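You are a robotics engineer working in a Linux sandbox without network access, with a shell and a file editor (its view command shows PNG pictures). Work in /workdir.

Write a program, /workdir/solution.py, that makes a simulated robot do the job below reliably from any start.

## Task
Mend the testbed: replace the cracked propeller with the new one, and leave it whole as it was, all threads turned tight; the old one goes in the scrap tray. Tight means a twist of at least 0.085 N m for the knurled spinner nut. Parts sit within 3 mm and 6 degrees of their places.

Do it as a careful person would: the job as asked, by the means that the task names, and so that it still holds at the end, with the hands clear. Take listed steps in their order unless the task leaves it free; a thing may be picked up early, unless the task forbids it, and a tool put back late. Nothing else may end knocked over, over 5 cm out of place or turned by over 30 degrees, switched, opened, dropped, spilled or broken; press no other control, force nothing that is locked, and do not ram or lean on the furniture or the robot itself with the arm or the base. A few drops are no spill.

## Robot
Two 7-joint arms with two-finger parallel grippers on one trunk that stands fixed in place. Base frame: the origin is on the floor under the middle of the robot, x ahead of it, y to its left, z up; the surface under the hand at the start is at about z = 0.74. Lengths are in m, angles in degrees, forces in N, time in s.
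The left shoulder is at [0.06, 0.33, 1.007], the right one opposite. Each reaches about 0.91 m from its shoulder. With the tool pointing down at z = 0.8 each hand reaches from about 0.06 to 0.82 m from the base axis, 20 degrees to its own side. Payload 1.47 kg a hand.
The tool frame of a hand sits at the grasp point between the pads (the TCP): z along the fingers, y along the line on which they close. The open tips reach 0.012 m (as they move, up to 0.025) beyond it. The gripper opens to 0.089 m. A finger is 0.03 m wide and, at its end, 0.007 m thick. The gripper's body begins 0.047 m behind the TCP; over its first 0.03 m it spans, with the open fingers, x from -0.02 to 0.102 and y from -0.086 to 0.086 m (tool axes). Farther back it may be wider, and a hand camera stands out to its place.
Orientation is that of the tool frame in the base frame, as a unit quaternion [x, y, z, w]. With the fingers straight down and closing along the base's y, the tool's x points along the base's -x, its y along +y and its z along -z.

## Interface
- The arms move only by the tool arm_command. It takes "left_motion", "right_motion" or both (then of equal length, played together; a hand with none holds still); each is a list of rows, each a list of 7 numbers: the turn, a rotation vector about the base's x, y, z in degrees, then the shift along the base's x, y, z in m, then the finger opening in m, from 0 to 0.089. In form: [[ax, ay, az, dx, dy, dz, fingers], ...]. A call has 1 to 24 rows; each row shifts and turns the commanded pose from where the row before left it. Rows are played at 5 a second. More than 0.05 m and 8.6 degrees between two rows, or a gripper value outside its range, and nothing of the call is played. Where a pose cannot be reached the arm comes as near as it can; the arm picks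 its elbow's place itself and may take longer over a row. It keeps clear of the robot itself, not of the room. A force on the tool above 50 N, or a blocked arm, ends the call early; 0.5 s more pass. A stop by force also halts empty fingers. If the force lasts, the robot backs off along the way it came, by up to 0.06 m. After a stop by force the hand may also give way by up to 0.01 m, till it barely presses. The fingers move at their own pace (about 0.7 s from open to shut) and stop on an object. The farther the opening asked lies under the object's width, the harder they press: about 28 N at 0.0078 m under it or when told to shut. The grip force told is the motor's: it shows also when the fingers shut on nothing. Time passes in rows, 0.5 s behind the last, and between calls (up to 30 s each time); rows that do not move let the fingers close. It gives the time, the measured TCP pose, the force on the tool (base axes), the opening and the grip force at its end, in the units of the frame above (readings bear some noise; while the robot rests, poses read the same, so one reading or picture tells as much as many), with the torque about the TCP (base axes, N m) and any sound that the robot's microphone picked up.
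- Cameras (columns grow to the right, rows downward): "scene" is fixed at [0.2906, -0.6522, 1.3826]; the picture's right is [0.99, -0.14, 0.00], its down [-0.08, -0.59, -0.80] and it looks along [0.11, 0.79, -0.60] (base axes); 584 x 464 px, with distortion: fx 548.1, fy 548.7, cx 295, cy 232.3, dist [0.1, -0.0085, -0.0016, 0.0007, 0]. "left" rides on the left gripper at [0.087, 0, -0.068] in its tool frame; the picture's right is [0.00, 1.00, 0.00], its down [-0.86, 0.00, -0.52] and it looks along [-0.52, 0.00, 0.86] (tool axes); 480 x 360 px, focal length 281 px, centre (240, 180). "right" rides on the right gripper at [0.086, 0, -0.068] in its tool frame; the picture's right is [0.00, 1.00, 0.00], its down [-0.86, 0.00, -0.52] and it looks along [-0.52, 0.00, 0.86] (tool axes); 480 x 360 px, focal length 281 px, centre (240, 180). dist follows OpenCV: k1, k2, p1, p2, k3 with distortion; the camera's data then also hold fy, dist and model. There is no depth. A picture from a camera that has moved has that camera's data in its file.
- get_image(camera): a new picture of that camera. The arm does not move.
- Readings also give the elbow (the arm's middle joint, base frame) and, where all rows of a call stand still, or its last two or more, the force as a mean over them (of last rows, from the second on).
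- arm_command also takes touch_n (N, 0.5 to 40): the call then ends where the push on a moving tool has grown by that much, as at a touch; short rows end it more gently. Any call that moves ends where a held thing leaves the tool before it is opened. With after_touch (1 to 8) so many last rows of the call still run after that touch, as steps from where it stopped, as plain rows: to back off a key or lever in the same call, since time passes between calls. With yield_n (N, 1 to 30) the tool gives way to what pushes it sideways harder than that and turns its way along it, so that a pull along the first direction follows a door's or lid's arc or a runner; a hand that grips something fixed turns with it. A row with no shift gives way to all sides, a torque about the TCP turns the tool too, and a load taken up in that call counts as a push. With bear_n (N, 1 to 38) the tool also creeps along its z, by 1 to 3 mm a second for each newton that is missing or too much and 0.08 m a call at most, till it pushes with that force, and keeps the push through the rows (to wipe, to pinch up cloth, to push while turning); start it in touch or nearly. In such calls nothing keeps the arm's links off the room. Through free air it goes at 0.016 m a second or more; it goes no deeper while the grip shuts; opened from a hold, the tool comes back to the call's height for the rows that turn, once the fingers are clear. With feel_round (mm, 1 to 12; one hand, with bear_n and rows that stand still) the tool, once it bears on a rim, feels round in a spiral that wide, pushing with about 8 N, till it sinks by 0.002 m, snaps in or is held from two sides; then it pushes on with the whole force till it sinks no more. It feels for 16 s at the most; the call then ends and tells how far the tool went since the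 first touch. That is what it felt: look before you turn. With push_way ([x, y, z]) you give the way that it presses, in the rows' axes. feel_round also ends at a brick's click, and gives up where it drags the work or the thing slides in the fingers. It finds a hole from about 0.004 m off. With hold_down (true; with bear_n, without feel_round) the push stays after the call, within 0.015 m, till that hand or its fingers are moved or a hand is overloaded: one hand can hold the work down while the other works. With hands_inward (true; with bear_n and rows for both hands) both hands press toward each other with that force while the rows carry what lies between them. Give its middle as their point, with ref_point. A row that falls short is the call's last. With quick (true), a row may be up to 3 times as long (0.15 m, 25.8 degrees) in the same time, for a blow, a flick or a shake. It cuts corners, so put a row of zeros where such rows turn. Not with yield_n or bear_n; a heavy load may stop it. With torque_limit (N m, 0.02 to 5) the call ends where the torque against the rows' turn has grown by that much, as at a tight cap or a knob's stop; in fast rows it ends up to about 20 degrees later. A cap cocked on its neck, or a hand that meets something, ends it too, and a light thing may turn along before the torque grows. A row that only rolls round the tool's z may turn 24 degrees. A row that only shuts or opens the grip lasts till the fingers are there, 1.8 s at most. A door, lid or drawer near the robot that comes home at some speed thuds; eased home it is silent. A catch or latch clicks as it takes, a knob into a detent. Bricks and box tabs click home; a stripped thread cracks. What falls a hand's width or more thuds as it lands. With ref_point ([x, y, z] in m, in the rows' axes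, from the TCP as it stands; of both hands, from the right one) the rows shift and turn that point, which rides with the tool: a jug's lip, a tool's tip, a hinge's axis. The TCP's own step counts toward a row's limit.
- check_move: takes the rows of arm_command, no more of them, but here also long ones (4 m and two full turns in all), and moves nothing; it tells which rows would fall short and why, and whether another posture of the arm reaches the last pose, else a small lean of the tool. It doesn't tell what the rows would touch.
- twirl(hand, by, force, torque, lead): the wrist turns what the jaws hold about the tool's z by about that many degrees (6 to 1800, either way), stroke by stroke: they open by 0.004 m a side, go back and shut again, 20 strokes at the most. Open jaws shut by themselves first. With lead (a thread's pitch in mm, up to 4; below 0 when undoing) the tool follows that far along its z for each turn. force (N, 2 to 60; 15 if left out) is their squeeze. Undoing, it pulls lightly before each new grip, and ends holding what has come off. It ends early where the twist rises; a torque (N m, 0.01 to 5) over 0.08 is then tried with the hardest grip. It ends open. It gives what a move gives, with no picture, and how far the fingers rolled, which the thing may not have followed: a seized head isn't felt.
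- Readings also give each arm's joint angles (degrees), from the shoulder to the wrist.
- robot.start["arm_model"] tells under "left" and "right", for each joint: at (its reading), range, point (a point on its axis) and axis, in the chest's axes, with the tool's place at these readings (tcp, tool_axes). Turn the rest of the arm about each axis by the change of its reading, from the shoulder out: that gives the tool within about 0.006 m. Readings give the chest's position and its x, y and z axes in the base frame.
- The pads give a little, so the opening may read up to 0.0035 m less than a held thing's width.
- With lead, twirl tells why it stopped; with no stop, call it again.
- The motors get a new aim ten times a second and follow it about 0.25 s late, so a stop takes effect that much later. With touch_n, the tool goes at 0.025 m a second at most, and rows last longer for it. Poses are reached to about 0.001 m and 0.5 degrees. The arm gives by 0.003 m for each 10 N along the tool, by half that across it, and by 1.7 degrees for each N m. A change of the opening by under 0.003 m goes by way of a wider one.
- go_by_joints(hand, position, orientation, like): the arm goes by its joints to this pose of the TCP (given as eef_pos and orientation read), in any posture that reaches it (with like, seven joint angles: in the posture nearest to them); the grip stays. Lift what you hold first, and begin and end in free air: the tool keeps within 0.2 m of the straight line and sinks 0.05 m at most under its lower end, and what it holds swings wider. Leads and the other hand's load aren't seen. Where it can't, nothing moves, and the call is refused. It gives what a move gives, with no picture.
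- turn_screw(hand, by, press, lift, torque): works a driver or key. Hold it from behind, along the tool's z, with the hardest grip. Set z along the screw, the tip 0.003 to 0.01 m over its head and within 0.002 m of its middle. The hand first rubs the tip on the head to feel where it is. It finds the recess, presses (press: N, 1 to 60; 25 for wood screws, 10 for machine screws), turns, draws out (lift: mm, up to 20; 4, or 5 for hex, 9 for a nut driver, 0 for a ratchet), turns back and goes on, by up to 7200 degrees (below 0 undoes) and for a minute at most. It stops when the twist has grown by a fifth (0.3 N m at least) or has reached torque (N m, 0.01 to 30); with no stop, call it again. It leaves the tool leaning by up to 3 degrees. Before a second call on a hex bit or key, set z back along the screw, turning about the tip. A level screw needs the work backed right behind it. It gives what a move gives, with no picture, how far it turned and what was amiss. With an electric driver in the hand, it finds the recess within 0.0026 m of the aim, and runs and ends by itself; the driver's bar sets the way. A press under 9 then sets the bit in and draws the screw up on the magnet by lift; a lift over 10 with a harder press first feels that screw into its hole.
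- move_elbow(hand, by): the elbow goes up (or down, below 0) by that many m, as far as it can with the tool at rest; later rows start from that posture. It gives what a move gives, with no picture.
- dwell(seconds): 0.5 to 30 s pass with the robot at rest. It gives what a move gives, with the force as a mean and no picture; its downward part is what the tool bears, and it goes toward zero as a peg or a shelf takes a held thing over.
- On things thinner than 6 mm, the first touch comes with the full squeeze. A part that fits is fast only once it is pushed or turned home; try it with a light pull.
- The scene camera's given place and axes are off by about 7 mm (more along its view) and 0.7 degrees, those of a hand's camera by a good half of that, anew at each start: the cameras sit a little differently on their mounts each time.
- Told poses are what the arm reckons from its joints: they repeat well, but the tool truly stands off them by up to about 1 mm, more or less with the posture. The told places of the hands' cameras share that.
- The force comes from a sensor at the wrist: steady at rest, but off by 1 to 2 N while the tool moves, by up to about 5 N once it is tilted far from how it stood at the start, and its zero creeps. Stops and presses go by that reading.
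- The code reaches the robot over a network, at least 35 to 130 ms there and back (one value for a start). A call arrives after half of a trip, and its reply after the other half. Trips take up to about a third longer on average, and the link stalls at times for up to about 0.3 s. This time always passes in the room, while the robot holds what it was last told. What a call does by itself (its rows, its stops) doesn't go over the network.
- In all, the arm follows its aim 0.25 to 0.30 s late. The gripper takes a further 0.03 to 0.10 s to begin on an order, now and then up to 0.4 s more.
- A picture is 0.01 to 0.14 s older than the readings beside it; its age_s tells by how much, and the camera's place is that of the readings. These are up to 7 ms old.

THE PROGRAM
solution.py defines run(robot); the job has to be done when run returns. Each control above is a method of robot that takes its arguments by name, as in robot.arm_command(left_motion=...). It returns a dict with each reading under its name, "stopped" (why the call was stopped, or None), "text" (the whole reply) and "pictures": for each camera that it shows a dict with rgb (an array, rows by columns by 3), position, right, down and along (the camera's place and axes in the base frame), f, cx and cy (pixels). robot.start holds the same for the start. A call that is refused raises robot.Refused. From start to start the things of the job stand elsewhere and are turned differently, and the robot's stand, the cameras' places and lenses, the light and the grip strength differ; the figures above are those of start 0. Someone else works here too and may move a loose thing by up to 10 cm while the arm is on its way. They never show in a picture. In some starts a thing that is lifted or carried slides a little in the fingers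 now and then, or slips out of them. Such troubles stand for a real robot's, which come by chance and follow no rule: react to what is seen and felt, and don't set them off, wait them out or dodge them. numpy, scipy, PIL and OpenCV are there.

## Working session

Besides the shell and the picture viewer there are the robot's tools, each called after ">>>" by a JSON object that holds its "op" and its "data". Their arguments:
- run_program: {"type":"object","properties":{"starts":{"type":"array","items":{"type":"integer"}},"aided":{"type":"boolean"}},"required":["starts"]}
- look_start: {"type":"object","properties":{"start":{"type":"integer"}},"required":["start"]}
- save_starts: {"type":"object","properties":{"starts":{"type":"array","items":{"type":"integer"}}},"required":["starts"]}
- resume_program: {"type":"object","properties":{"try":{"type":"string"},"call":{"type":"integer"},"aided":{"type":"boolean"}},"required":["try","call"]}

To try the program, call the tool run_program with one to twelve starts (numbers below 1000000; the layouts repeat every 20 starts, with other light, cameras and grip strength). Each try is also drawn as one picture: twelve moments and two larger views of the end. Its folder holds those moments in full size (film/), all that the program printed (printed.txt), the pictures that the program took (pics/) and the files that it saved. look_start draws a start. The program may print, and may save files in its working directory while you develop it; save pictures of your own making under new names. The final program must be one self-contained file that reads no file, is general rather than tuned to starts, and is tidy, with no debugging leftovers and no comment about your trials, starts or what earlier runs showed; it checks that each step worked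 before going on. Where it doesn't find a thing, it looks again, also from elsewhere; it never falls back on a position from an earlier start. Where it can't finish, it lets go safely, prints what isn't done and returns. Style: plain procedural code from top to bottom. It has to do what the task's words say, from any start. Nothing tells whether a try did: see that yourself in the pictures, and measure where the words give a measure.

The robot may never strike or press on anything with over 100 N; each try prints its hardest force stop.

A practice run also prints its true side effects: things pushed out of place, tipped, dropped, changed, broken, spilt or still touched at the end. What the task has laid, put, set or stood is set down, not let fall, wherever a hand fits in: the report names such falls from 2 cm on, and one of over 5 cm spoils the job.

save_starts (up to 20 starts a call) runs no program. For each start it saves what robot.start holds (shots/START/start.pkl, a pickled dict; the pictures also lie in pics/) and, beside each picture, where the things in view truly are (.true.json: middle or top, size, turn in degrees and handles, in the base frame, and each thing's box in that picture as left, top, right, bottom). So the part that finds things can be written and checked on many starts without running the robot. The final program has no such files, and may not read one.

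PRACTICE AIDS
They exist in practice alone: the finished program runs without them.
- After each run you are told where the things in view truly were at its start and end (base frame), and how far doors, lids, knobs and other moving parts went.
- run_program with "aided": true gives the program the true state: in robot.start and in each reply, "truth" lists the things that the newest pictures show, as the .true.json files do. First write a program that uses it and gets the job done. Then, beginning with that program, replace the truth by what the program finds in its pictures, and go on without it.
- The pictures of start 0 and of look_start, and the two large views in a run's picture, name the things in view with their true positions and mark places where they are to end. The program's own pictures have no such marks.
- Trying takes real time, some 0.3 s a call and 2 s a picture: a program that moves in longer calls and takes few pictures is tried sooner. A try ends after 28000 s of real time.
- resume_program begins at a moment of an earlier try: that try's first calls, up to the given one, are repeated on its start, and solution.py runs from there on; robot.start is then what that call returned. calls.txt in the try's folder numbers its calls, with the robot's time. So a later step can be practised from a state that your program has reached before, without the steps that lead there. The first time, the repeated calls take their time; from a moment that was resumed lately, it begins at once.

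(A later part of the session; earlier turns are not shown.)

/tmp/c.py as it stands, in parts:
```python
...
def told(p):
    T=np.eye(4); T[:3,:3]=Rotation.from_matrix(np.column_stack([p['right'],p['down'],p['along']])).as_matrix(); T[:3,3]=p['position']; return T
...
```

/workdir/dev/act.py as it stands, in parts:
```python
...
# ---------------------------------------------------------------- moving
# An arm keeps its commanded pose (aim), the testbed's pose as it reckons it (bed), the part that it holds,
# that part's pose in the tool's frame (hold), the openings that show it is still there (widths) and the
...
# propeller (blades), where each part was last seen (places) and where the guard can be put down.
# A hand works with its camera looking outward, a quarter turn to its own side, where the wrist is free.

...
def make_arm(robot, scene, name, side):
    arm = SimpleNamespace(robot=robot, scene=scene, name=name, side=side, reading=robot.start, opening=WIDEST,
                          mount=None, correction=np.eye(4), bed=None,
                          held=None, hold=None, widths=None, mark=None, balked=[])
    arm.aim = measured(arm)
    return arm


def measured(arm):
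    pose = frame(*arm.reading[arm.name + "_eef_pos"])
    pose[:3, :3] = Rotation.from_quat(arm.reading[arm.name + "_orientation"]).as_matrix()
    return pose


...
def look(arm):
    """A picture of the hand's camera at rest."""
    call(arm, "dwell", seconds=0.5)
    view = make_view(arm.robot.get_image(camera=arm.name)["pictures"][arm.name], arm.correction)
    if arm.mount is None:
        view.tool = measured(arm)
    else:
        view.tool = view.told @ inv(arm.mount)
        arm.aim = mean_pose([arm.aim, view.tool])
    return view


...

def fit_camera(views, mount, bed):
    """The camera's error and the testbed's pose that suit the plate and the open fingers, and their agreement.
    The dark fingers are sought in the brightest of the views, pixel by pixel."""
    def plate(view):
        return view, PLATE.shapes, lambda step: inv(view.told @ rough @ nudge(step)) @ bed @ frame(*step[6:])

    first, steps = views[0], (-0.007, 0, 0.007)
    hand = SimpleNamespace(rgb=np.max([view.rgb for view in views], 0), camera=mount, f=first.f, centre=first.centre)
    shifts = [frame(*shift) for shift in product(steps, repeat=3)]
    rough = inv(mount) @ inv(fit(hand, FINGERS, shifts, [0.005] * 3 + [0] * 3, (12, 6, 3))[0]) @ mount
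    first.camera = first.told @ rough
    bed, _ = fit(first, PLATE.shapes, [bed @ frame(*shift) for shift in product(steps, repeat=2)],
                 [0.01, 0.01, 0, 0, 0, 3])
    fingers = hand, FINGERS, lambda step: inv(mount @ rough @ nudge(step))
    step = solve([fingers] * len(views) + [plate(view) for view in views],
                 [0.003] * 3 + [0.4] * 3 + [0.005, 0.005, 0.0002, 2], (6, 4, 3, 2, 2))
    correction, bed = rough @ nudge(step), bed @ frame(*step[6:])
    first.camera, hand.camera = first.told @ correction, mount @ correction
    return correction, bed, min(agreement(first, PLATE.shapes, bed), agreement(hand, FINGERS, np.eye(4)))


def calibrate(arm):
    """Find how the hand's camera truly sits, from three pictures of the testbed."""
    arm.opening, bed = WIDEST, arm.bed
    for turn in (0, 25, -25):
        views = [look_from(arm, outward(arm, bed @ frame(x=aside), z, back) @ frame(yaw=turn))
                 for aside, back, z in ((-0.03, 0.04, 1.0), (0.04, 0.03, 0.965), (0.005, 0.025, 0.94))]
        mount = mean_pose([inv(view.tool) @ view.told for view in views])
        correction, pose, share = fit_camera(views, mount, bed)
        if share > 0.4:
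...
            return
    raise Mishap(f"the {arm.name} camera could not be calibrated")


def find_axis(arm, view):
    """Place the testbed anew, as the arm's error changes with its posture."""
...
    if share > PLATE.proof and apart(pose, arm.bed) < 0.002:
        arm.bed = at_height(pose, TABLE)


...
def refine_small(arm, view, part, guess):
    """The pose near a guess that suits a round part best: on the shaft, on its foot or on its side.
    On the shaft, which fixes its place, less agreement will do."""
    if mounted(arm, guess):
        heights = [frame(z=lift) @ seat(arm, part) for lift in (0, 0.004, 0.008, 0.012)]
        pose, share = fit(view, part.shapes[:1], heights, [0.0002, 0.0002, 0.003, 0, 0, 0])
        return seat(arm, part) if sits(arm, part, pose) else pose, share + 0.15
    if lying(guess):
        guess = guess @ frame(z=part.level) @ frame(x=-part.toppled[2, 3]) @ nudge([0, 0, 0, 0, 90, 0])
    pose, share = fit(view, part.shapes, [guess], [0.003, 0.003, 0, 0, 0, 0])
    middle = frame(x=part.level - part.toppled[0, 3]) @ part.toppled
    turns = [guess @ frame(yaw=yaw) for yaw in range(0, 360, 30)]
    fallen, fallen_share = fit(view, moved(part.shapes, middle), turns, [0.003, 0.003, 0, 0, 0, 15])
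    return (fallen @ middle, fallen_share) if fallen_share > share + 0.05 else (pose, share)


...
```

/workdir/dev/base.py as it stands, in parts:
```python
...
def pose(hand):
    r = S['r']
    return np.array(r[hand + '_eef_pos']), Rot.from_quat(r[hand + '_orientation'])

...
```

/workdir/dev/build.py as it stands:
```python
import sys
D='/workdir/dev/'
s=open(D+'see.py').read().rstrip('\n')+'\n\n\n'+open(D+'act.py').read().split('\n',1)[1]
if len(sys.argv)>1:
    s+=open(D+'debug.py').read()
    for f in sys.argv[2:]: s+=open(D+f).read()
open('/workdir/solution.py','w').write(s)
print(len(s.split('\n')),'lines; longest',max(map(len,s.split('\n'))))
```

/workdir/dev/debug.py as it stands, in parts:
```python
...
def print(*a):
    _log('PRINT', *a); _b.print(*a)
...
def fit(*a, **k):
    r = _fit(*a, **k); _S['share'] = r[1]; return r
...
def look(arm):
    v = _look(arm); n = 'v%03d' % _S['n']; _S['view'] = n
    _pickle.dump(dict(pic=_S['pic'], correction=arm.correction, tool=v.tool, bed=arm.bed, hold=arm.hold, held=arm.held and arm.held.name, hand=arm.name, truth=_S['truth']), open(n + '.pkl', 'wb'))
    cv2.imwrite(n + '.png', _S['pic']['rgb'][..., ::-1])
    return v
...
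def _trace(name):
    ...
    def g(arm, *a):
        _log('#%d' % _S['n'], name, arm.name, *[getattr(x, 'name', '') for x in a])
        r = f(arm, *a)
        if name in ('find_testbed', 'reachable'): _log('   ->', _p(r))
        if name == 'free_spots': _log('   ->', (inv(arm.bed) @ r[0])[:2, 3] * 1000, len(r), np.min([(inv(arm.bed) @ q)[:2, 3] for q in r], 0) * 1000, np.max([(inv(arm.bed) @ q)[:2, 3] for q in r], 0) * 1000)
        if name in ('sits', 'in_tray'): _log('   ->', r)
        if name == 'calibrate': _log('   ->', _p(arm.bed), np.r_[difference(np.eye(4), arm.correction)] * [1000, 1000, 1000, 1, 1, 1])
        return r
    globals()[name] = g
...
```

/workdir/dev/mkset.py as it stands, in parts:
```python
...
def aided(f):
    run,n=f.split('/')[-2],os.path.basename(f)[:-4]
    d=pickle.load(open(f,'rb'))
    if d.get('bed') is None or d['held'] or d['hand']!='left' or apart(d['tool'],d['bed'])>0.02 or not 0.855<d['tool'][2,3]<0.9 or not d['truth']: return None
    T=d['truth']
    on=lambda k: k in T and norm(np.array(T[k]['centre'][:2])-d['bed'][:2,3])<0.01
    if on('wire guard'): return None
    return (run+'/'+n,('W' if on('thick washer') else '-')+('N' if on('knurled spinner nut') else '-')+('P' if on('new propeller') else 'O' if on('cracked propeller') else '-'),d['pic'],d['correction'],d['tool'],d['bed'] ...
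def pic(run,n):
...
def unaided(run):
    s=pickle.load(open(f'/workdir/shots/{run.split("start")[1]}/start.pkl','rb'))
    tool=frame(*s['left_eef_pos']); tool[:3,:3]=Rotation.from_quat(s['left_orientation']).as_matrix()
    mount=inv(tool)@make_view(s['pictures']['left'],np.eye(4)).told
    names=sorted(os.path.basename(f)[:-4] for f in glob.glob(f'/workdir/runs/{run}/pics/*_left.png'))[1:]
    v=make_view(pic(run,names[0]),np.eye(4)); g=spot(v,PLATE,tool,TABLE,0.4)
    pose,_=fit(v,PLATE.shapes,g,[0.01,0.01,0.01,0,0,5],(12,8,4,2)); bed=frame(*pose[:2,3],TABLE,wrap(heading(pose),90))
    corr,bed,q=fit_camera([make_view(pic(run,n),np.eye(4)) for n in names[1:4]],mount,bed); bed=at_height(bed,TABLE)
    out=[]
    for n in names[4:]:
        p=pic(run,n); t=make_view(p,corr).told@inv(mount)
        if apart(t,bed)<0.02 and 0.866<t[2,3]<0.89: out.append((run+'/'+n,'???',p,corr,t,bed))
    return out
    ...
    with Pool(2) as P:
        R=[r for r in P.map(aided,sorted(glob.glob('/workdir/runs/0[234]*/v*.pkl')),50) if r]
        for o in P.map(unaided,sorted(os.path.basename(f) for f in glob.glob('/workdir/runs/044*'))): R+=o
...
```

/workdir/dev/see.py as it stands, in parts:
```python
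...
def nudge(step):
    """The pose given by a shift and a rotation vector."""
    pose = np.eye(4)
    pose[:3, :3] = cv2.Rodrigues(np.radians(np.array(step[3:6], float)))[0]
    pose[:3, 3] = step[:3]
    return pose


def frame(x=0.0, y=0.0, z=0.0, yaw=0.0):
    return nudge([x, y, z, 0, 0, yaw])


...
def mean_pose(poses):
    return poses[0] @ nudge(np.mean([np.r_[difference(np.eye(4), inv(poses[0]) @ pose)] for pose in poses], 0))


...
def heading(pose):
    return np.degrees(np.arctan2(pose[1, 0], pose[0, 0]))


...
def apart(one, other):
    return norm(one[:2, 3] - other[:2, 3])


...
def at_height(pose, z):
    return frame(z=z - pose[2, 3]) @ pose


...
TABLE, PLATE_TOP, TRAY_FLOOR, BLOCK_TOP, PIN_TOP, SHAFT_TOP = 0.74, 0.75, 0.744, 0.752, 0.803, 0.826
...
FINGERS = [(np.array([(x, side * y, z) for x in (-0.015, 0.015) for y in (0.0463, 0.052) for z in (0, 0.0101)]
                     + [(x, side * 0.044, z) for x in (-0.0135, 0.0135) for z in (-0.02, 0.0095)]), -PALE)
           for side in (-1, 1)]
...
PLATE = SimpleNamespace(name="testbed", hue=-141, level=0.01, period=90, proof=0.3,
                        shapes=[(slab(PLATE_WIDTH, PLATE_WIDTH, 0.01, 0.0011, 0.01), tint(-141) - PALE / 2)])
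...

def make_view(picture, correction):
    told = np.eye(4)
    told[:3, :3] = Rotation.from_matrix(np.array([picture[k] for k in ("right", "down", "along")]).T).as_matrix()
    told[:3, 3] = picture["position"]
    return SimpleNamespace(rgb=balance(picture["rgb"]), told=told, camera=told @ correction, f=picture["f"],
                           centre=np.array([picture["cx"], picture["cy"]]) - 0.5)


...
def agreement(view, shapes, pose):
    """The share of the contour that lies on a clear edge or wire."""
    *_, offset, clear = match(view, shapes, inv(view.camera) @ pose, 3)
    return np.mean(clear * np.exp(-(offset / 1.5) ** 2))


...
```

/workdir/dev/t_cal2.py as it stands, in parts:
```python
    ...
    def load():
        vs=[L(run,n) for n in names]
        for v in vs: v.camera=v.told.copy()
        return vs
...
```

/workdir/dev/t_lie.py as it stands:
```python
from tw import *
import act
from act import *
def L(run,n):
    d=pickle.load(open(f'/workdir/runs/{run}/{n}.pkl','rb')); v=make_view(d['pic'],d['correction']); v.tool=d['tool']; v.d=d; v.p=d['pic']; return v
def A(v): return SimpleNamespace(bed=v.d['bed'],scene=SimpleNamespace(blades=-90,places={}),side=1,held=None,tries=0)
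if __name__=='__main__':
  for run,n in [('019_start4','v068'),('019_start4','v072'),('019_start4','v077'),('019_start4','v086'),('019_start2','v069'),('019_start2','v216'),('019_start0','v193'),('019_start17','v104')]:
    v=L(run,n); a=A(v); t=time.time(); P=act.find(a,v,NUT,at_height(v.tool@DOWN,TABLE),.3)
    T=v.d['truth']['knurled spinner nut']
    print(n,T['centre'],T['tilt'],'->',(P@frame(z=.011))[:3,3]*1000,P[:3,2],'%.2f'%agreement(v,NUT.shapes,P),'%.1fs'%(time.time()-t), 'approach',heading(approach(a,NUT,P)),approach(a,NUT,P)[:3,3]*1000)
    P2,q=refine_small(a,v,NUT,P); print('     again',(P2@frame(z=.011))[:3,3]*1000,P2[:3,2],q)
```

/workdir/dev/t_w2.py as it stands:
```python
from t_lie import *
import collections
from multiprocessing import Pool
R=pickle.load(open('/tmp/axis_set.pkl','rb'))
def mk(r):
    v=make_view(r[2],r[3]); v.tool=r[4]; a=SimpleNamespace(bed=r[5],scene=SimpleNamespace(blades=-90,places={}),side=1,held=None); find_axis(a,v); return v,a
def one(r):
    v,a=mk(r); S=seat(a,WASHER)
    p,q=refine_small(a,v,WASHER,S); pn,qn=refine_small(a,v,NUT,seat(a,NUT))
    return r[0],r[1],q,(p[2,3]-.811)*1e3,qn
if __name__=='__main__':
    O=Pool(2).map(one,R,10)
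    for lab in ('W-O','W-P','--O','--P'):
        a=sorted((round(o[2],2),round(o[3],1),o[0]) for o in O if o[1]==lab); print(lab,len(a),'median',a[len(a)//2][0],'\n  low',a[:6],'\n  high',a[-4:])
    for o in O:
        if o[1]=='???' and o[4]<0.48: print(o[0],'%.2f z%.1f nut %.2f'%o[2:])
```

>>> {"op": "run_program", "data": {"starts": [115,296,3]}}

```text
start 115: the program ran to its end; ended at 38 s after 23 calls; force stops 0; side effects: none; picture: runs/047_start115/film.png
truly, at the start (base frame, m): new propeller middle [0.394, -0.09, 0.756], turned -73.0 degrees; thick washer middle [0.463, 0.15, 0.815], turned -90.0 degrees; wire guard middle [0.463, 0.15, 0.833], turned -90.0 degrees; knurled spinner nut middle [0.463, 0.15, 0.83], turned -90.0 degrees; cracked propeller middle [0.463, 0.15, 0.806], turned -90.0 degrees; scrap top [0.498, -0.08, 0.744], turned -90.0 degrees; propeller block middle [0.394, -0.09, 0.748], turned -73.0 degrees; scrap tray middle [0.498, -0.08, 0.751], turned -90.0 degrees; motor carton middle [0.388, -0.29, 0.75], turned -84.0 degrees
truly, at the end (base frame, m): thick washer middle [0.463, 0.15, 0.815], turned -90.0 degrees; wire guard middle [0.463, 0.15, 0.833], turned -90.0 degrees; knurled spinner nut middle [0.463, 0.15, 0.83], turned -90.0 degrees; cracked propeller middle [0.463, 0.15, 0.806], turned -90.0 degrees; yellow plug middle [0.525, 0.57, 0.746], turned -180.0 degrees; blue plug middle [0.415, 0.587, 0.746], turned -180.0 degrees; red plug middle [0.47, 0.632, 0.746], turned -180.0 degrees; green plug middle [0.36, 0.62, 0.746], turned -180.0 degrees; teal mailer left front ear middle [0.321, -0.479, 0.741], turned to -0.0 degrees (shut 90.0, open 0.0); teal mailer front wall middle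 [0.32, -0.58, 0.741], turned to 0.0 degrees (shut 90.0, open 0.0); teal mailer left outer wall middle [0.399, -0.466, 0.741], turned to -0.0 degrees (shut 90.0, open 0.0); teal mailer left wall top middle [0.399, -0.432, 0.741], turned to -0.0 degrees (shut 90.0, open 0.0); teal mailer left inner wall middle [0.399, -0.399, 0.741], turned to -0.0 degrees (shut 90.0, open 0.0); teal mailer middle [0.399, -0.58, 0.741], turned -90.0 degrees; teal mailer right front ear middle [0.321, -0.681, 0.741], turned to -0.0 degrees (shut 90.0, open 0.0); teal mailer back wall middle [0.478, -0.58, 0.741], turned to -0.0 degrees (shut 90.0, open 0.0)
truly, parts that move: teal mailer left outer wall turns from 90 (shut) to 0 (open) degrees: -0 at the start, -0 to -0 on the way, -0 at the end; teal mailer left wall top turns from 90 (shut) to 0 (open) degrees: -0 at the start, -0 to -0 on the way, -0 at the end; teal mailer left inner wall turns from 90 (shut) to 0 (open) degrees: -0 at the start, -0 to -0 on the way, -0 at the end; teal mailer left back ear turns from 90 (shut) to 0 (open) degrees: 0 at the start, 0 to 0 on the way, 0 at the end; teal mailer left lid wing turns from 90 (shut) to 0 (open) degrees: 0 at the start, 0 to 0 on the way, 0 at the end; teal mailer lid turns from 90 (shut) to 0 (open) degrees: -0 at the start, -0 to -0 on the way, -0 at the end; teal mailer left front ear turns from 90 (shut) to 0 (open) degrees: -0 at the start, -0 to -0 on the way, -0 at the end; teal mailer front wall turns from 90 (shut) to 0 (open) degrees: 0 at the start, 0 to 0 on the way, 0 at the end
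seen plate z err 2.34  touch z 766.80  Fz 0.5

start 296: the program ran to its end; ended at 41 s after 26 calls; force stops 0; side effects: none; picture: runs/047_start296/film.png
truly, at the start (base frame, m): new propeller middle [0.334, -0.216, 0.756], turned -84.0 degrees; thick washer middle [0.413, 0.0, 0.815], turned -90.0 degrees; wire guard middle [0.413, 0.0, 0.833], turned -90.0 degrees; knurled spinner nut middle [0.413, 0.0, 0.83], turned -90.0 degrees; cracked propeller middle [0.413, 0.0, 0.806], turned -90.0 degrees; scrap top [0.448, -0.23, 0.744], turned -90.0 degrees; testbed leaflet middle [0.637, 0.014, 0.873], turned -89.0 degrees; propeller block middle [0.334, -0.216, 0.748], turned -84.0 degrees; scrap tray middle [0.448, -0.23, 0.751], turned -90.0 degrees; motor carton middle [0.338, -0.44, 0.75], turned -84.0 degrees
truly, at the end (base frame, m): new propeller middle [0.334, -0.216, 0.756], turned -84.0 degrees; thick washer middle [0.413, 0.0, 0.815], turned -90.0 degrees; wire guard middle [0.413, 0.0, 0.833], turned -90.0 degrees; knurled spinner nut middle [0.413, 0.0, 0.83], turned -90.0 degrees; cracked propeller middle [0.413, 0.0, 0.806], turned -90.0 degrees; scrap top [0.448, -0.23, 0.744], turned -90.0 degrees; yellow plug middle [0.475, 0.42, 0.746], turned -180.0 degrees; blue plug middle [0.365, 0.437, 0.746], turned -180.0 degrees; red plug middle [0.42, 0.482, 0.746], turned -180.0 degrees; green plug middle [0.31, 0.47, 0.746], turned -180.0 degrees; testbed leaflet middle [0.637, 0.014, 0.873], turned -89.0 degrees; motor carton middle [0.338, -0.44, 0.75], turned -84.0 degrees; teal mailer left inner wall middle [0.349, -0.549, 0.741], turned to -0.0 degrees (shut 90.0, open 0.0); teal mailer left wall top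 middle [0.349, -0.582, 0.741], turned to -0.0 degrees (shut 90.0, open 0.0); teal mailer left front ear middle [0.271, -0.629, 0.741], turned to -0.0 degrees (shut 90.0, open 0.0); teal mailer left outer wall middle [0.349, -0.616, 0.741], turned to -0.0 degrees (shut 90.0, open 0.0)
truly, parts that move: teal mailer left inner wall turns from 90 (shut) to 0 (open) degrees: -0 at the start, -0 to -0 on the way, -0 at the end; teal mailer left wall top turns from 90 (shut) to 0 (open) degrees: -0 at the start, -0 to -0 on the way, -0 at the end; teal mailer left outer wall turns from 90 (shut) to 0 (open) degrees: -0 at the start, -0 to -0 on the way, -0 at the end; teal mailer left back ear turns from 90 (shut) to 0 (open) degrees: 0 at the start, 0 to 0 on the way, 0 at the end; teal mailer left lid wing turns from 90 (shut) to 0 (open) degrees: 0 at the start, 0 to 0 on the way, 0 at the end; teal mailer left front ear turns from 90 (shut) to 0 (open) degrees: -0 at the start, -0 to -0 on the way, -0 at the end
seen plate z err -0.38  touch z 764.90  Fz 0.3

start 3: the program ran to its end; ended at 37 s after 23 calls; force stops 0; side effects: none; picture: runs/047_start3/film.png
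truly, at the start (base frame, m): new propeller middle [0.327, -0.001, 0.756], turned -102.0 degrees; thick washer middle [0.413, 0.2, 0.815], turned -90.0 degrees; wire guard middle [0.413, 0.2, 0.833], turned -90.0 degrees; knurled spinner nut middle [0.413, 0.2, 0.83], turned -90.0 degrees; cracked propeller middle [0.413, 0.2, 0.806], turned -90.0 degrees; scrap top [0.448, -0.03, 0.744], turned -90.0 degrees; scrap tray middle [0.448, -0.03, 0.751], turned -90.0 degrees; propeller block middle [0.327, -0.001, 0.748], turned -102.0 degrees; testbed leaflet middle [0.696, 0.223, 0.873], turned -70.0 degrees; motor carton middle [0.338, -0.24, 0.75], turned -84.0 degrees
truly, at the end (base frame, m): new propeller middle [0.327, -0.001, 0.756], turned -102.0 degrees; thick washer middle [0.413, 0.2, 0.815], turned -90.0 degrees; wire guard middle [0.413, 0.2, 0.833], turned -90.0 degrees; knurled spinner nut middle [0.413, 0.2, 0.83], turned -90.0 degrees; cracked propeller middle [0.413, 0.2, 0.806], turned -90.0 degrees; scrap top [0.448, -0.03, 0.744], turned -90.0 degrees; teal mailer front wall middle [0.27, -0.53, 0.741], turned to 0.0 degrees (shut 90.0, open 0.0); teal mailer left front ear middle [0.271, -0.429, 0.741], turned to -0.0 degrees (shut 90.0, open 0.0); teal mailer middle [0.349, -0.53, 0.741], turned -90.0 degrees; testbed leaflet middle [0.696, 0.223, 0.873], turned -70.0 degrees; teal mailer left outer wall middle [0.349, -0.416, 0.741], turned to -0.0 degrees (shut 90.0, open 0.0); teal mailer left wall top middle [0.349, -0.382, 0.741], turned to -0.0 degrees (shut 90.0, open 0.0); teal mailer left inner wall middle [0.349, -0.349, 0.741], turned to -0.0 degrees (shut 90.0, open 0.0); teal mailer right front ear middle [0.271, -0.631,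 0.741], turned to -0.0 degrees (shut 90.0, open 0.0); teal mailer left back ear middle [0.427, -0.429, 0.741], turned to 0.0 degrees (shut 90.0, open 0.0); teal mailer back wall middle [0.428, -0.53, 0.741], turned to -0.0 degrees (shut 90.0, open 0.0)
truly, parts that move: teal mailer front wall turns from 90 (shut) to 0 (open) degrees: 0 at the start, 0 to 0 on the way, 0 at the end; teal mailer left front ear turns from 90 (shut) to 0 (open) degrees: -0 at the start, -0 to -0 on the way, -0 at the end; teal mailer left outer wall turns from 90 (shut) to 0 (open) degrees: -0 at the start, -0 to -0 on the way, -0 at the end; teal mailer left wall top turns from 90 (shut) to 0 (open) degrees: -0 at the start, -0 to -0 on the way, -0 at the end; teal mailer left inner wall turns from 90 (shut) to 0 (open) degrees: -0 at the start, -0 to -0 on the way, -0 at the end; teal mailer left back ear turns from 90 (shut) to 0 (open) degrees: 0 at the start, 0 to 0 on the way, 0 at the end; teal mailer back wall turns from 90 (shut) to 0 (open) degrees: -0 at the start, -0 to -0 on the way, -0 at the end; teal mailer right outer wall turns from 90 (shut) to 0 (open) degrees: -0 at the start, -0 to -0 on the way, -0 at the end
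seen plate z err 1.11  touch z 765.20  Fz -0.1
```

```bash
cd /workdir/dev; cat > t_sag2.py <<'E'
from t_lie import *
import glob,os,collections
from multiprocessing import Pool
def one(job):
    run,hand=job
    V=[(os.path.basename(f)[:-4],pickle.load(open(f,'rb'))) for f in sorted(glob.glob(f'/workdir/runs/{run}/v*.pkl'))]
    V=[(n,d) for n,d in V if d['hand']==hand and d['bed'] is not None]
    cal=[n for n,d in V if np.allclose(d['correction'],np.eye(4))]
    if len(cal)!=3 or len(V)<6: return None
    d0=[d for n,d in V if n not in cal][0]; corr,b=d0['correction'],d0['bed']
    def z(n):
        v=L(run,n); v.camera=v.told@corr
        p,q=fit(v,PLATE.shapes,[b],[0.002,0.002,0.002,0,0,0.3],(4,2,2)); return (p[2,3]-TABLE)*1e3
    low=[z(n) for n,d in V if not(n in cal or apart(d['tool'],b)>0.03 or d['tool'][2,3]>0.935 or 0.879<d['tool'][2,3]<0.885)]
    return [z(n) for n in cal]+[np.mean(low)] if low else None
if __name__=='__main__':
    J=[(os.path.basename(r),h) for g in ('036','043','028','029') for r in sorted(glob.glob(f'/workdir/runs/{g}_*')) for h in ('left','right')]
    O=np.array([o for o in Pool(2).map(one,J) if o]); print(len(O),'mean',O.mean(0),'sd',O.std(0))
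    D=O[:,:3]-O[:,3:]; print('diff mean',D.mean(0),'sd',D.std(0),'max',abs(D).max(0))
E
python3 t_sag2.py
```

```text
62 mean [0.6  0.45 0.34 0.21] sd [0.61 0.53 0.56 0.56]
diff mean [0.39 0.25 0.13] sd [0.3  0.24 0.21] max [0.98 0.77 0.77]
```

```bash
cd /workdir/dev; python3 - <<'E'
def rep(s,a,b):
    assert s.count(a)==1,(s.count(a),a); return s.replace(a,b)
s=open('see.py').read()
s=rep(s,'''def make_view(picture, correction):
    told = np.eye(4)
    told[:3, :3] = Rotation.from_matrix(np.array([picture[k] for k in ("right", "down", "along")]).T).as_matrix()
    told[:3, 3] = picture["position"]
''','''def make_view(picture, correction, sag):
    told = frame(*picture["position"]) @ frame(z=-sag)
    told[:3, :3] = Rotation.from_matrix(np.array([picture[k] for k in ("right", "down", "along")]).T).as_matrix()
''')
open('see.py','w').write(s)
s=open('act.py').read()
old=s[s.index('# An arm keeps its commanded pose'):s.index('# A hand works with its camera')]
s=rep(s,old,'''# An arm keeps its commanded pose (aim), how much lower it stands than it tells (sag), the testbed's pose as
# it reckons it (bed), the part that it holds, that part's pose in the tool's frame (hold), the openings that
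# show it is still there (widths) and the poses at which a grasp went wrong (balked). Both arms share the
# scene: the turn of the testbed's propeller (blades), where each part was last seen (places) and where the
# guard can be put down.
''')
s=rep(s,"mount=None, correction=np.eye(4), bed=None,","mount=None, correction=np.eye(4), sag=0, bed=None,")
s=rep(s,'''    pose = frame(*arm.reading[arm.name + "_eef_pos"])
''','''    pose = frame(*arm.reading[arm.name + "_eef_pos"]) @ frame(z=-arm.sag)
''')
s=rep(s,'["pictures"][arm.name], arm.correction)','["pictures"][arm.name], arm.correction, arm.sag)')
s=rep(s,'''def fit_camera(views, mount, bed):''','''def fit_plate(view, bed):
    return fit(view, PLATE.shapes, [bed], [0.002, 0.002, 0.001, 0, 0, 0.3], (4, 2, 2))


def fit_camera(views, mount, bed):''')
s=rep(s,'''    first, steps = views[0], (-0.007, 0, 0.007)''','''    first, last, steps = views[0], views[-1], (-0.007, 0, 0.007)''')
s=rep(s,'''    correction, bed = rough @ nudge(step), bed @ frame(*step[6:])
    first.camera, hand.camera = first.told @ correction, mount @ correction
    return correction, bed, min(agreement(first, PLATE.shapes, bed), agreement(hand, FINGERS, np.eye(4)))
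''','''    correction = rough @ nudge(step)
    last.camera, hand.camera = last.told @ correction, mount @ correction
    bed, share = fit_plate(last, bed @ frame(*step[6:]))
    return correction, bed, min(share, agreement(hand, FINGERS, np.eye(4)))
''')
s=rep(s,'''"""Find how the hand's camera truly sits, from three pictures of the testbed."""''','''"""Find how the hand's camera truly sits and how far the arm sags, from three pictures of the testbed."""''')
s=rep(s,'''            arm.mount, arm.correction, arm.bed = mount, correction, at_height(pose, TABLE)
''','''            arm.mount, arm.correction, arm.sag = mount, correction, pose[2, 3] - TABLE
            arm.bed, arm.aim = at_height(pose, TABLE), frame(z=-arm.sag) @ arm.aim
''')
s=rep(s,'''    pose, share = fit(view, PLATE.shapes, [arm.bed], [0.002, 0.002, 0.0002, 0, 0, 0.3], (4, 2, 2))
''','''    pose, share = fit_plate(view, arm.bed)
''')
open('act.py','w').write(s)
d=open('debug.py').read()
d=rep(d,"correction=arm.correction, tool","correction=arm.correction, sag=arm.sag, tool")
d=rep(d,"* [1000, 1000, 1000, 1, 1, 1])\n","* [1000, 1000, 1000, 1, 1, 1], 'sag %.1f' % (arm.sag * 1e3))\n")
open('debug.py','w').write(d)
t=open('t_lie.py').read(); t=rep(t,"make_view(d['pic'],d['correction'])","make_view(d['pic'],d['correction'],d.get('sag',0))"); open('t_lie.py','w').write(t)
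E
cat > t_sag3.py <<'E'
from t_lie import *
import glob,os
from multiprocessing import Pool
def one(job):
    run,hand=job
    V=[(os.path.basename(f)[:-4],pickle.load(open(f,'rb'))) for f in sorted(glob.glob(f'/workdir/runs/{run}/v*.pkl'))]
    cal=[n for n,d in V if d['hand']==hand and d['bed'] is not None and np.allclose(d['correction'],np.eye(4))]
    if len(cal)!=3: return None
    views=[L(run,n) for n in cal]; mount=mean_pose([inv(v.tool)@v.told for v in views])
    corr,bed,q=fit_camera(views,mount,views[0].d['bed']); T=np.round((bed[:2,3]-[.013,0])/.05)*.05+[.013,0]
    return np.r_[(bed[:2,3]-T)*1e3,(bed[2,3]-TABLE)*1e3,heading(bed),q,agreement(views[-1],PLATE.shapes,bed)]
if __name__=='__main__':
    J=[(os.path.basename(r),h) for g in ('036','043','038','028','029') for r in sorted(glob.glob(f'/workdir/runs/{g}_*')) for h in ('left','right')]
    O=np.array([o for o in Pool(2).map(one,J) if o is not None]); print(len(O),'\nmean',O.mean(0),'\nsd',O.std(0),'\nmin',O.min(0),'\nmax',O.max(0))
E
python3 t_sag3.py; python3 build.py; cat verdict.py | head -30
```

```text
86 
mean [-0.03  0.44  0.33  0.03  0.58  0.79] 
sd [0.54 0.48 0.51 0.11 0.04 0.13] 
min [-1.27 -0.62 -0.8  -0.25  0.47  0.57] 
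max [1.5  1.76 2.2  0.35 0.64 0.96]
1088 lines; longest 119
import sys,glob,pickle
for d in sorted(glob.glob('/workdir/runs/%s'%sys.argv[1])):
    L=open(d+'/out.txt').read().split('\n')
    print(d.split('/')[-1], L[-2][:60], '|', [l.split('Mishap: the ')[1][:34] for l in L if 'Mishap: the' in l], 'feel',sum('first touch' in l for l in L),'search',sum(' search ' in l for l in L),'miss',sum(' miss ' in l for l in L))
```

```bash
cd /workdir/dev; python3 build.py debug
```

```text
1184 lines; longest 309
```

>>> {"op": "run_program", "data": {"starts": [115,139,1008], "aided": true}}

```text
start 115: the program ran to its end; ended at 781 s after 288 calls; force stops 0; side effects: none; picture: runs/048_start115/film.png
truly, at the start (base frame, m): new propeller middle [0.394, -0.09, 0.756], turned -73.0 degrees; thick washer middle [0.463, 0.15, 0.815], turned -90.0 degrees; wire guard middle [0.463, 0.15, 0.833], turned -90.0 degrees; knurled spinner nut middle [0.463, 0.15, 0.83], turned -90.0 degrees; cracked propeller middle [0.463, 0.15, 0.806], turned -90.0 degrees; scrap top [0.498, -0.08, 0.744], turned -90.0 degrees; propeller block middle [0.394, -0.09, 0.748], turned -73.0 degrees; scrap tray middle [0.498, -0.08, 0.751], turned -90.0 degrees; motor carton middle [0.388, -0.29, 0.75], turned -84.0 degrees
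truly, at the end (base frame, m): new propeller middle [0.463, 0.151, 0.806], turned -90.0 degrees; thick washer middle [0.463, 0.15, 0.815], turned -90.0 degrees; wire guard middle [0.462, 0.151, 0.833], turned -90.0 degrees; knurled spinner nut middle [0.463, 0.15, 0.83], turned 124.0 degrees; teal mailer left front ear middle [0.321, -0.479, 0.741], turned to -0.0 degrees (shut 90.0, open 0.0); teal mailer front wall middle [0.32, -0.58, 0.741], turned to 0.0 degrees (shut 90.0, open 0.0); teal mailer left outer wall middle [0.399, -0.466, 0.741], turned to -0.0 degrees (shut 90.0, open 0.0); teal mailer left wall top middle [0.399, -0.432, 0.741], turned to -0.0 degrees (shut 90.0, open 0.0); teal mailer left inner wall middle [0.399, -0.399, 0.741], turned to -0.0 degrees (shut 90.0, open 0.0); green plug middle [0.36, 0.62, 0.746], turned -180.0 degrees; teal mailer middle [0.399, -0.58, 0.741], turned -90.0 degrees; blue plug middle [0.415, 0.587, 0.746], turned -180.0 degrees; teal mailer right front ear middle [0.321, -0.681, 0.741], turned to -0.0 degrees (shut 90.0, open 0.0); teal mailer back wall middle [0.478, -0.58, 0.741], turned to -0.0 degrees (shut 90.0, open 0.0); red plug middle [0.47, 0.632, 0.746], turned -180.0 degrees; teal mailer right outer wall middle [0.399, -0.694, 0.741], turned to -0.0 degrees (shut 90.0, open 0.0)
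truly, parts that move: teal mailer left outer wall turns from 90 (shut) to 0 (open) degrees: -0 at the start, -0 to -0 on the way, -0 at the end; teal mailer left wall top turns from 90 (shut) to 0 (open) degrees: -0 at the start, -0 to -0 on the way, -0 at the end; teal mailer left inner wall turns from 90 (shut) to 0 (open) degrees: -0 at the start, -0 to -0 on the way, -0 at the end; teal mailer left back ear turns from 90 (shut) to 0 (open) degrees: 0 at the start, 0 to 0 on the way, 0 at the end; teal mailer left lid wing turns from 90 (shut) to 0 (open) degrees: 0 at the start, 0 to 0 on the way, 0 at the end; teal mailer lid turns from 90 (shut) to 0 (open) degrees: -0 at the start, -0 to -0 on the way, -0 at the end; teal mailer left front ear turns from 90 (shut) to 0 (open) degrees: -0 at the start, -0 to -0 on the way, -0 at the end; teal mailer front wall turns from 90 (shut) to 0 (open) degrees: 0 at the start, 0 to 0 on the way, 0 at the end
The testbed is mended.

start 139: the program ran to its end; ended at 731 s after 275 calls; force stops 0; side effects: none; picture: runs/048_start139/film.png
truly, at the start (base frame, m): new propeller middle [0.344, -0.111, 0.756], turned -107.0 degrees; thick washer middle [0.463, 0.1, 0.815], turned -90.0 degrees; wire guard middle [0.463, 0.1, 0.833], turned -90.0 degrees; knurled spinner nut middle [0.463, 0.1, 0.83], turned -90.0 degrees; cracked propeller middle [0.463, 0.1, 0.806], turned -90.0 degrees; scrap top [0.466, -0.133, 0.744], turned 110.0 degrees; propeller block middle [0.344, -0.111, 0.748], turned -107.0 degrees; scrap tray middle [0.466, -0.133, 0.751], turned 110.0 degrees; motor carton middle [0.388, -0.34, 0.75], turned -84.0 degrees; testbed leaflet middle [0.73, 0.052, 0.873],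 turned -92.0 degrees; blue plug middle [0.415, 0.537, 0.746], turned -180.0 degrees; yellow plug middle [0.525, 0.52, 0.746], turned -180.0 degrees
truly, at the end (base frame, m): new propeller middle [0.463, 0.1, 0.806], turned -91.0 degrees; thick washer middle [0.462, 0.1, 0.815], turned -67.0 degrees; wire guard middle [0.463, 0.1, 0.833], turned -90.0 degrees; knurled spinner nut middle [0.463, 0.1, 0.83], turned 97.0 degrees; teal mailer left front ear middle [0.321, -0.529, 0.741], turned to -0.0 degrees (shut 90.0, open 0.0); teal mailer left wall top middle [0.399, -0.482, 0.741], turned to -0.0 degrees (shut 90.0, open 0.0); teal mailer left inner wall middle [0.399, -0.449, 0.741], turned to -0.0 degrees (shut 90.0, open 0.0); teal mailer left outer wall middle [0.399, -0.516, 0.741], turned to -0.0 degrees (shut 90.0, open 0.0); teal mailer front wall middle [0.32, -0.63, 0.741], turned to 0.0 degrees (shut 90.0, open 0.0); teal mailer middle [0.399, -0.63, 0.741], turned -90.0 degrees; teal mailer left back ear middle [0.477, -0.529, 0.741], turned to 0.0 degrees (shut 90.0, open 0.0); teal mailer back wall middle [0.478, -0.63, 0.741], turned to -0.0 degrees (shut 90.0, open 0.0); teal mailer right front ear middle [0.321, -0.731, 0.741], turned to -0.0 degrees (shut 90.0, open 0.0); teal mailer right outer wall middle [0.399, -0.744, 0.741], turned to -0.0 degrees (shut 90.0, open 0.0)
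truly, parts that move: teal mailer left wall top turns from 90 (shut) to 0 (open) degrees: -0 at the start, -0 to -0 on the way, -0 at the end; teal mailer left inner wall turns from 90 (shut) to 0 (open) degrees: -0 at the start, -0 to -0 on the way, -0 at the end; teal mailer left outer wall turns from 90 (shut) to 0 (open) degrees: -0 at the start, -0 to -0 on the way, -0 at the end; teal mailer left back ear turns from 90 (shut) to 0 (open) degrees: 0 at the start, 0 to 0 on the way, 0 at the end; teal mailer left lid wing turns from 90 (shut) to 0 (open) degrees: 0 at the start, 0 to 0 on the way, 0 at the end; teal mailer left front ear turns from 90 (shut) to 0 (open) degrees: -0 at the start, -0 to -0 on the way, -0 at the end; teal mailer front wall turns from 90 (shut) to 0 (open) degrees: 0 at the start, 0 to 0 on the way, 0 at the end; teal mailer back wall turns from 90 (shut) to 0 (open) degrees: -0 at the start, -0 to -0 on the way, -0 at the end
The testbed is mended.

start 1008: the program ran to its end; ended at 740 s after 285 calls; force stops 0; side effects: none; picture: runs/048_start1008/film.png
truly, at the start (base frame, m): new propeller middle [0.356, -0.112, 0.756], turned -74.0 degrees; thick washer middle [0.413, 0.1, 0.815], turned -90.0 degrees; wire guard middle [0.413, 0.1, 0.833], turned -90.0 degrees; knurled spinner nut middle [0.413, 0.1, 0.83], turned -90.0 degrees; cracked propeller middle [0.413, 0.1, 0.806], turned -90.0 degrees; scrap top [0.448, -0.13, 0.744], turned -90.0 degrees; propeller block middle [0.356, -0.112, 0.748], turned -74.0 degrees; scrap tray middle [0.448, -0.13, 0.751], turned -90.0 degrees; motor carton middle [0.338, -0.34, 0.75], turned -84.0 degrees
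truly, at the end (base frame, m): new propeller middle [0.413, 0.1, 0.806], turned -90.0 degrees; thick washer middle [0.413, 0.1, 0.815], turned -89.0 degrees; wire guard middle [0.412, 0.1, 0.833], turned -90.0 degrees; knurled spinner nut middle [0.413, 0.1, 0.83], turned 76.0 degrees; cracked propeller middle [0.45, -0.128, 0.748], turned -90.0 degrees; teal mailer left front ear middle [0.271, -0.529, 0.741], turned to -0.0 degrees (shut 90.0, open 0.0); teal mailer left wall top middle [0.349, -0.482, 0.741], turned to -0.0 degrees (shut 90.0, open 0.0); green plug middle [0.31, 0.57, 0.746], turned 180.0 degrees; teal mailer left inner wall middle [0.349, -0.449, 0.741], turned to -0.0 degrees (shut 90.0, open 0.0); teal mailer left outer wall middle [0.349, -0.516, 0.741], turned to -0.0 degrees (shut 90.0, open 0.0); blue plug middle [0.365, 0.537, 0.746], turned 180.0 degrees; teal mailer front wall middle [0.269, -0.63, 0.741], turned to 0.0 degrees (shut 90.0, open 0.0); teal mailer left back ear middle [0.426, -0.529, 0.741], turned to 0.0 degrees (shut 90.0, open 0.0); red plug middle [0.42, 0.582, 0.746], turned 180.0 degrees; teal mailer middle [0.349, -0.63, 0.741], turned -90.0 degrees; yellow plug middle [0.475, 0.52, 0.746], turned 180.0 degrees
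truly, parts that move: teal mailer left wall top turns from 90 (shut) to 0 (open) degrees: -0 at the start, -0 to -0 on the way, -0 at the end; teal mailer left inner wall turns from 90 (shut) to 0 (open) degrees: -0 at the start, -0 to -0 on the way, -0 at the end; teal mailer left outer wall turns from 90 (shut) to 0 (open) degrees: -0 at the start, -0 to -0 on the way, -0 at the end; teal mailer left back ear turns from 90 (shut) to 0 (open) degrees: 0 at the start, 0 to 0 on the way, 0 at the end; teal mailer left lid wing turns from 90 (shut) to 0 (open) degrees: 0 at the start, 0 to 0 on the way, 0 at the end; teal mailer lid turns from 90 (shut) to 0 (open) degrees: -0 at the start, -0 to -0 on the way, -0 at the end; teal mailer left front ear turns from 90 (shut) to 0 (open) degrees: -0 at the start, -0 to -0 on the way, -0 at the end; teal mailer front wall turns from 90 (shut) to 0 (open) degrees: 0 at the start, 0 to 0 on the way, 0 at the end
The testbed is mended.
```

```bash
cd /workdir/dev; python3 verdict.py '048_*'; cd ../runs; grep -E "sag|find|twirl|first touch" 048_start115/out.txt | cut -c1-200 | sed 's/the commanded pose.*//' | grep -v "propeller\|tray"; for s in 139 1008; do grep -E "sag|rose|first touch|search" 048_start$s/out.txt | cut -c1-230; done
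```

```text
048_start1008  739.6 PRINT The testbed is mended. | [] feel 2 search 3 miss 0
048_start115  780.8 PRINT The testbed is mended. | [] feel 3 search 3 miss 0
048_start139  731.0 PRINT The testbed is mended. | [] feel 1 search 2 miss 0
   4.2 #1 find_testbed left
  15.7    -> (0.4637 0.1502 0.7400 y0.2 t0.0) [ 0.4  0.3 -6.  -0.2  0.  -0.2] sag 2.2
  24.6    find v020 guard (0.4630 0.1496 0.7921 y0.1 t0.4) err [ 0.2 -0.2  0.1] y0.1 q 0.69 0.9s
  54.1    find v038 guard (0.4833 0.3643 0.7398 y0.1 t0.6) err [ 1.1 -0.3 -0.2] y0.1 q 0.63 1.0s
  69.4    find v046 nut (0.4640 0.1496 0.8190 y90.2 t0.0) err [ 1.  -0.4  0. ] y0.2 q 0.45 0.1s
 147.0    #52 twirl [0.4636, 0.1505, 0.8513] w 0.0281 F [-0.1, -0.3, -0.2] ['fingers rolled: -1000.0', 'strokes: 7'] [28, 4, -4, 133, 1, 42, 153]
 218.4    #54 twirl [0.4637, 0.1503, 0.8541] w 0.0261 F [-0.7, 0.1, -0.8] ['fingers rolled: -900.0', 'strokes: 6'] [20, 4, 4, 133, 0, 43, 154]
 249.1    #56 twirl [0.4637, 0.1504, 0.8591] w 0.0168 F [-0.7, -0.1, -0.7] ['fingers rolled: -360.0', 'strokes: 3', 'stopped: it has come off its thread and is still held'] [20, 4, 4, 132, -1, 44, 154
 272.9    find v071 nut (0.3224 0.1979 0.7400 y90.2 t0.0) err [ 1.4 -0.1  0. ] y0.2 q 0.91 0.1s
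 280.9    find v076 washer (0.4644 0.1506 0.8110 y90.2 t0.0) err [1.4 0.6 0. ] y0.2 q 0.56 0.1s
 307.8    find v095 washer (0.3189 0.1461 0.7400 y90.2 t0.0) err [0.9 0.1 0. ] y0.2 q 0.97 0.1s
 324.2    -> (0.4631 0.1512 0.7400 y0.1 t0.0) [ 1.4 -2.  -2.7  0.2 -0.1  0.2] sag 0.7
 441.3    #175 arm_command [0.4627, 0.1503, 0.8276] w 0.0144 F [-0.3, -0.3, 0.9] ['the right tool went since the first touch: [-0.0005, -0.0005, -0.0232]', 'stopped in row 2 (right hand): it sank and 
 466.5    find v186 washer (0.3189 0.1459 0.7400 y90.2 t0.0) err [ 0.9 -0.1  0. ] y0.2 q 0.97 0.1s
 492.1    #203 arm_command [0.4643, 0.1504, 0.8414] w 0.0179 F [-0.9, 0.1, 0.0] ['the left tool went since the first touch: [-0.0004, 0.0002, -0.0147]', 'stopped in row 2 (left hand): it sank and bear
 495.2    find v207 washer (0.4646 0.1510 0.8110 y90.2 t0.0) err [1.6 1.  0. ] y0.2 q 0.68 0.0s
 505.8    find v212 nut None q 0.00 0.1s
 511.5    find v216 nut (0.3596 0.2756 0.7400 y0.0 t0.0) err [ 1.6 -0.4  0. ] y0.0 q 0.66 0.5s
 521.4    find v221 nut (0.3594 0.2761 0.7400 y0.0 t0.0) err [1.4 0.1 0. ] y0.0 q 0.82 0.1s
 578.9    #241 twirl [0.4638, 0.1503, 0.8527] w 0.0273 F [-0.9, 0.0, -0.8] ['fingers rolled: 360.0', 'strokes: 4'] [17, 4, 7, 132, -1, 43, -65]
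 581.4    find v244 nut (0.4640 0.1506 0.8239 y90.2 t0.0) err [1.  0.6 0.9] y0.2 q 0.64 0.1s
 644.3    #247 twirl [0.4638, 0.1504, 0.8487] w 0.0261 F [-0.7, -0.2, -0.7] ['fingers rolled: 990.0', 'strokes: 7'] [6, 5, 18, 133, -3, 42, -154]
 716.0    #249 twirl [0.4637, 0.1506, 0.8493] w 0.0261 F [-1.1, 0.0, -0.7] ['fingers rolled: 812.0', 'strokes: 8', 'stopped: the twist at the wrist rose to the torque asked for'] [12, 4, 12, 133, -2, 
 723.2    find v254 nut (0.4644 0.1509 0.8190 y90.2 t0.0) err [1.4 0.9 0. ] y0.2 q 0.39 0.1s
 738.6    find v263 guard (0.4838 0.3655 0.7406 y0.1 t0.5) err [1.5 0.7 0.6] y0.1 q 0.62 0.8s
 769.9    #280 arm_command [0.4627, 0.1511, 0.8835] w 0.0242 F [0.5, -0.6, -0.7] ['the left tool went since the first touch: [-0.0014, 0.0007, 0.0]', 'stopped in row 2 (left hand): it sank and bears a
 775.8    find v286 guard (0.4629 0.1511 0.7925 y0.1 t0.2) err [1.  0.2 0.5] y0.1 q 0.69 0.9s
  14.9    -> (0.4625 0.0999 0.7400 y0.0 t0.0) [-1.   0.9  2.1  0.1 -0.3 -0.2] sag 0.4
 321.2    -> (0.4649 0.0989 0.7400 y-0.1 t0.0) [-3.2  1.7  2.6 -0.1  0.3 -0. ] sag 0.7
 321.2 #106 search right new propeller 
 336.1 #114 search right scrap tray 
 484.9    #202 arm_command [0.462, 0.0995, 0.8384] w 0.0169 F [0.4, 0.4, 0.9] ['the left tool went since the first touch: [-0.0009, 0.0, -0.0007]', 'stopped in row 2 (left hand): it sank and bears again, or is held from two sides;
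 675.7    #237 twirl [0.4631, 0.1003, 0.8489] w 0.0259 F [-0.2, 0.2, 0.4] ['fingers rolled: 822.0', 'strokes: 7', 'stopped: the twist at the wrist rose to the torque asked for'] [14, 8, 15, 128, -2, 43, -31]
  15.0    -> (0.4123 0.1009 0.7400 y0.0 t0.0) [ 0.2  1.1 -3.   0.1 -0.4 -0.3] sag 0.2
 305.4    -> (0.4142 0.1004 0.7400 y-0.0 t0.0) [-3.3  4.  -0.5 -0.2  0.5  0.1] sag 1.3
 305.4 #106 search right new propeller 
 320.3 #114 search right scrap tray 
 415.4    #175 arm_command [0.4137, 0.1005, 0.8288] w 0.0143 F [-0.1, -0.1, 1.1] ['the right tool went since the first touch: [-0.0004, -0.0006, -0.0234]', 'stopped in row 2 (right hand): it sank and bears again, or is held from t
 471.8 #211 search left nut 
 664.7    #246 twirl [0.413, 0.0996, 0.8488] w 0.0259 F [0.4, 0.2, -0.8] ['fingers rolled: 812.0', 'strokes: 7', 'stopped: the twist at the wrist rose to the torque asked for'] [16, 1, 17, 138, 1, 41, -4]
 729.1    #277 arm_command [0.4113, 0.1, 0.879] w 0.0241 F [3.4, 2.0, 4.0] ['the left tool went since the first touch: [-0.0011, -0.0007, -0.0012]'] 
```

```bash
cd /workdir/dev; sed -i "s#0\[234\]\*/v\*.pkl#0[234]*/v*.pkl#; s/d\['pic'\],d\['correction'\],d\['tool'\],d\['bed'\])/d['pic'],d['correction'],d['tool'],d['bed'],d.get('sag',0))/; s/np.eye(4)).told/np.eye(4),0).told/; s/np.eye(4)); g=/np.eye(4),0); g=/; s/np.eye(4)) for n/np.eye(4),0) for n/; s/make_view(p,corr)/make_view(p,corr,0)/; s/p,corr,t,bed))/p,corr,t,bed,0))/" mkset.py; python3 mkset.py; sed -i 's/make_view(r\[2\],r\[3\])/make_view(r[2],r[3],r[6])/' t_w2.py; cat > t_n4.py <<'E'
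from t_w2 import *
if __name__=='__main__':
    O=Pool(2).map(one,R,10)
    for lab in ('WNO','WNP','W-O','W-P','--O','--P'):
        a=sorted((round(float(o[4]),2),o[0].replace('_start','_')) for o in O if o[1]==lab); print('nut',lab,len(a),'median',a[len(a)//2][0],a[:7] if 'N' in lab else a[-3:])
    a=sorted((round(float(o[4]),2),o[0][9:]) for o in O if o[1]=='???' and o[4]>0.4); print(a[:8])
    for lab in ('W-O','W-P','--O','--P'):
        a=sorted((round(float(o[2]),2),o[0].replace('_start','_')) for o in O if o[1]==lab); print('washer',lab,a[:4] if 'W' in lab else a[-3:])
E
python3 t_n4.py
```

```text
Counter({'WNP': 160, 'WNO': 111, '???': 94, 'W-O': 68, 'W-P': 55, '--O': 31, '--P': 7})
nut WNO 111 median 0.81 [(0.58, '048_115/v043'), (0.6, '022_6/v044'), (0.61, '024_6/v044'), (0.62, '043_115/v043'), (0.62, '043_211/v043'), (0.62, '043_212/v043'), (0.62, '043_275/v043')]
nut WNP 160 median 0.84 [(0.56, '024_16/v495'), (0.58, '043_115/v245'), (0.58, '043_275/v246'), (0.59, '036_115/v408'), (0.61, '036_115/v245'), (0.61, '036_115/v256'), (0.63, '022_3/v252')]
nut W-O 68 median 0.24 [(0.32, '024_16/v213'), (0.33, '048_1008/v076'), (0.34, '029_5/v076')]
nut W-P 55 median 0.23 [(0.31, '043_254/v207'), (0.32, '022_5/v210'), (0.35, '048_1008/v206')]
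nut --O 31 median 0.22 [(0.25, '025_17/v342'), (0.25, '025_17/v391'), (0.29, '025_11/v117')]
nut --P 7 median 0.2 [(0.21, '025_13/v205'), (0.21, '025_13/v230'), (0.21, '025_8/v407')]
[(0.44, '1008/029_left'), (0.45, '1008/411_left'), (0.75, '1005/056_left'), (0.78, '1006/056_left'), (0.82, '1000/056_left'), (0.82, '1004/056_left'), (0.82, '1004/270_left'), (0.83, '1009/056_left')]
washer W-O [(0.9, '029_7/v094'), (0.9, '036_115/v076'), (0.93, '022_7/v077'), (0.94, '043_212/v081')]
washer W-P [(0.9, '024_18/v449'), (0.91, '043_233/v206'), (0.93, '036_115/v368'), (0.94, '025_7/v384')]
washer --O [(0.64, '025_17/v706'), (0.71, '025_17/v342'), (0.72, '025_17/v391')]
washer --P [(0.59, '025_13/v205'), (0.59, '025_13/v230'), (0.62, '025_8/v385')]
```

```bash
cd /workdir/dev; sed -i 's/else pose, share + 0.15/else pose, share + 0.17/' act.py; python3 build.py; cp ../solution.py final_v7.py; cp act.py act_v7.py; cp see.py see_v7.py; md5sum ../solution.py; python3 -m pyflakes ../solution.py 2>&1 | head; grep -n "open(\|pickle\|imwrite\|truth\|time\." ../solution.py; diff final_v6.py final_v7.py | grep -c '^>'
```

```text
1088 lines; longest 119
8bb766029736de9c9ee83401d3d6b81b  ../solution.py
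python3.13: No module named pyflakes
39
```

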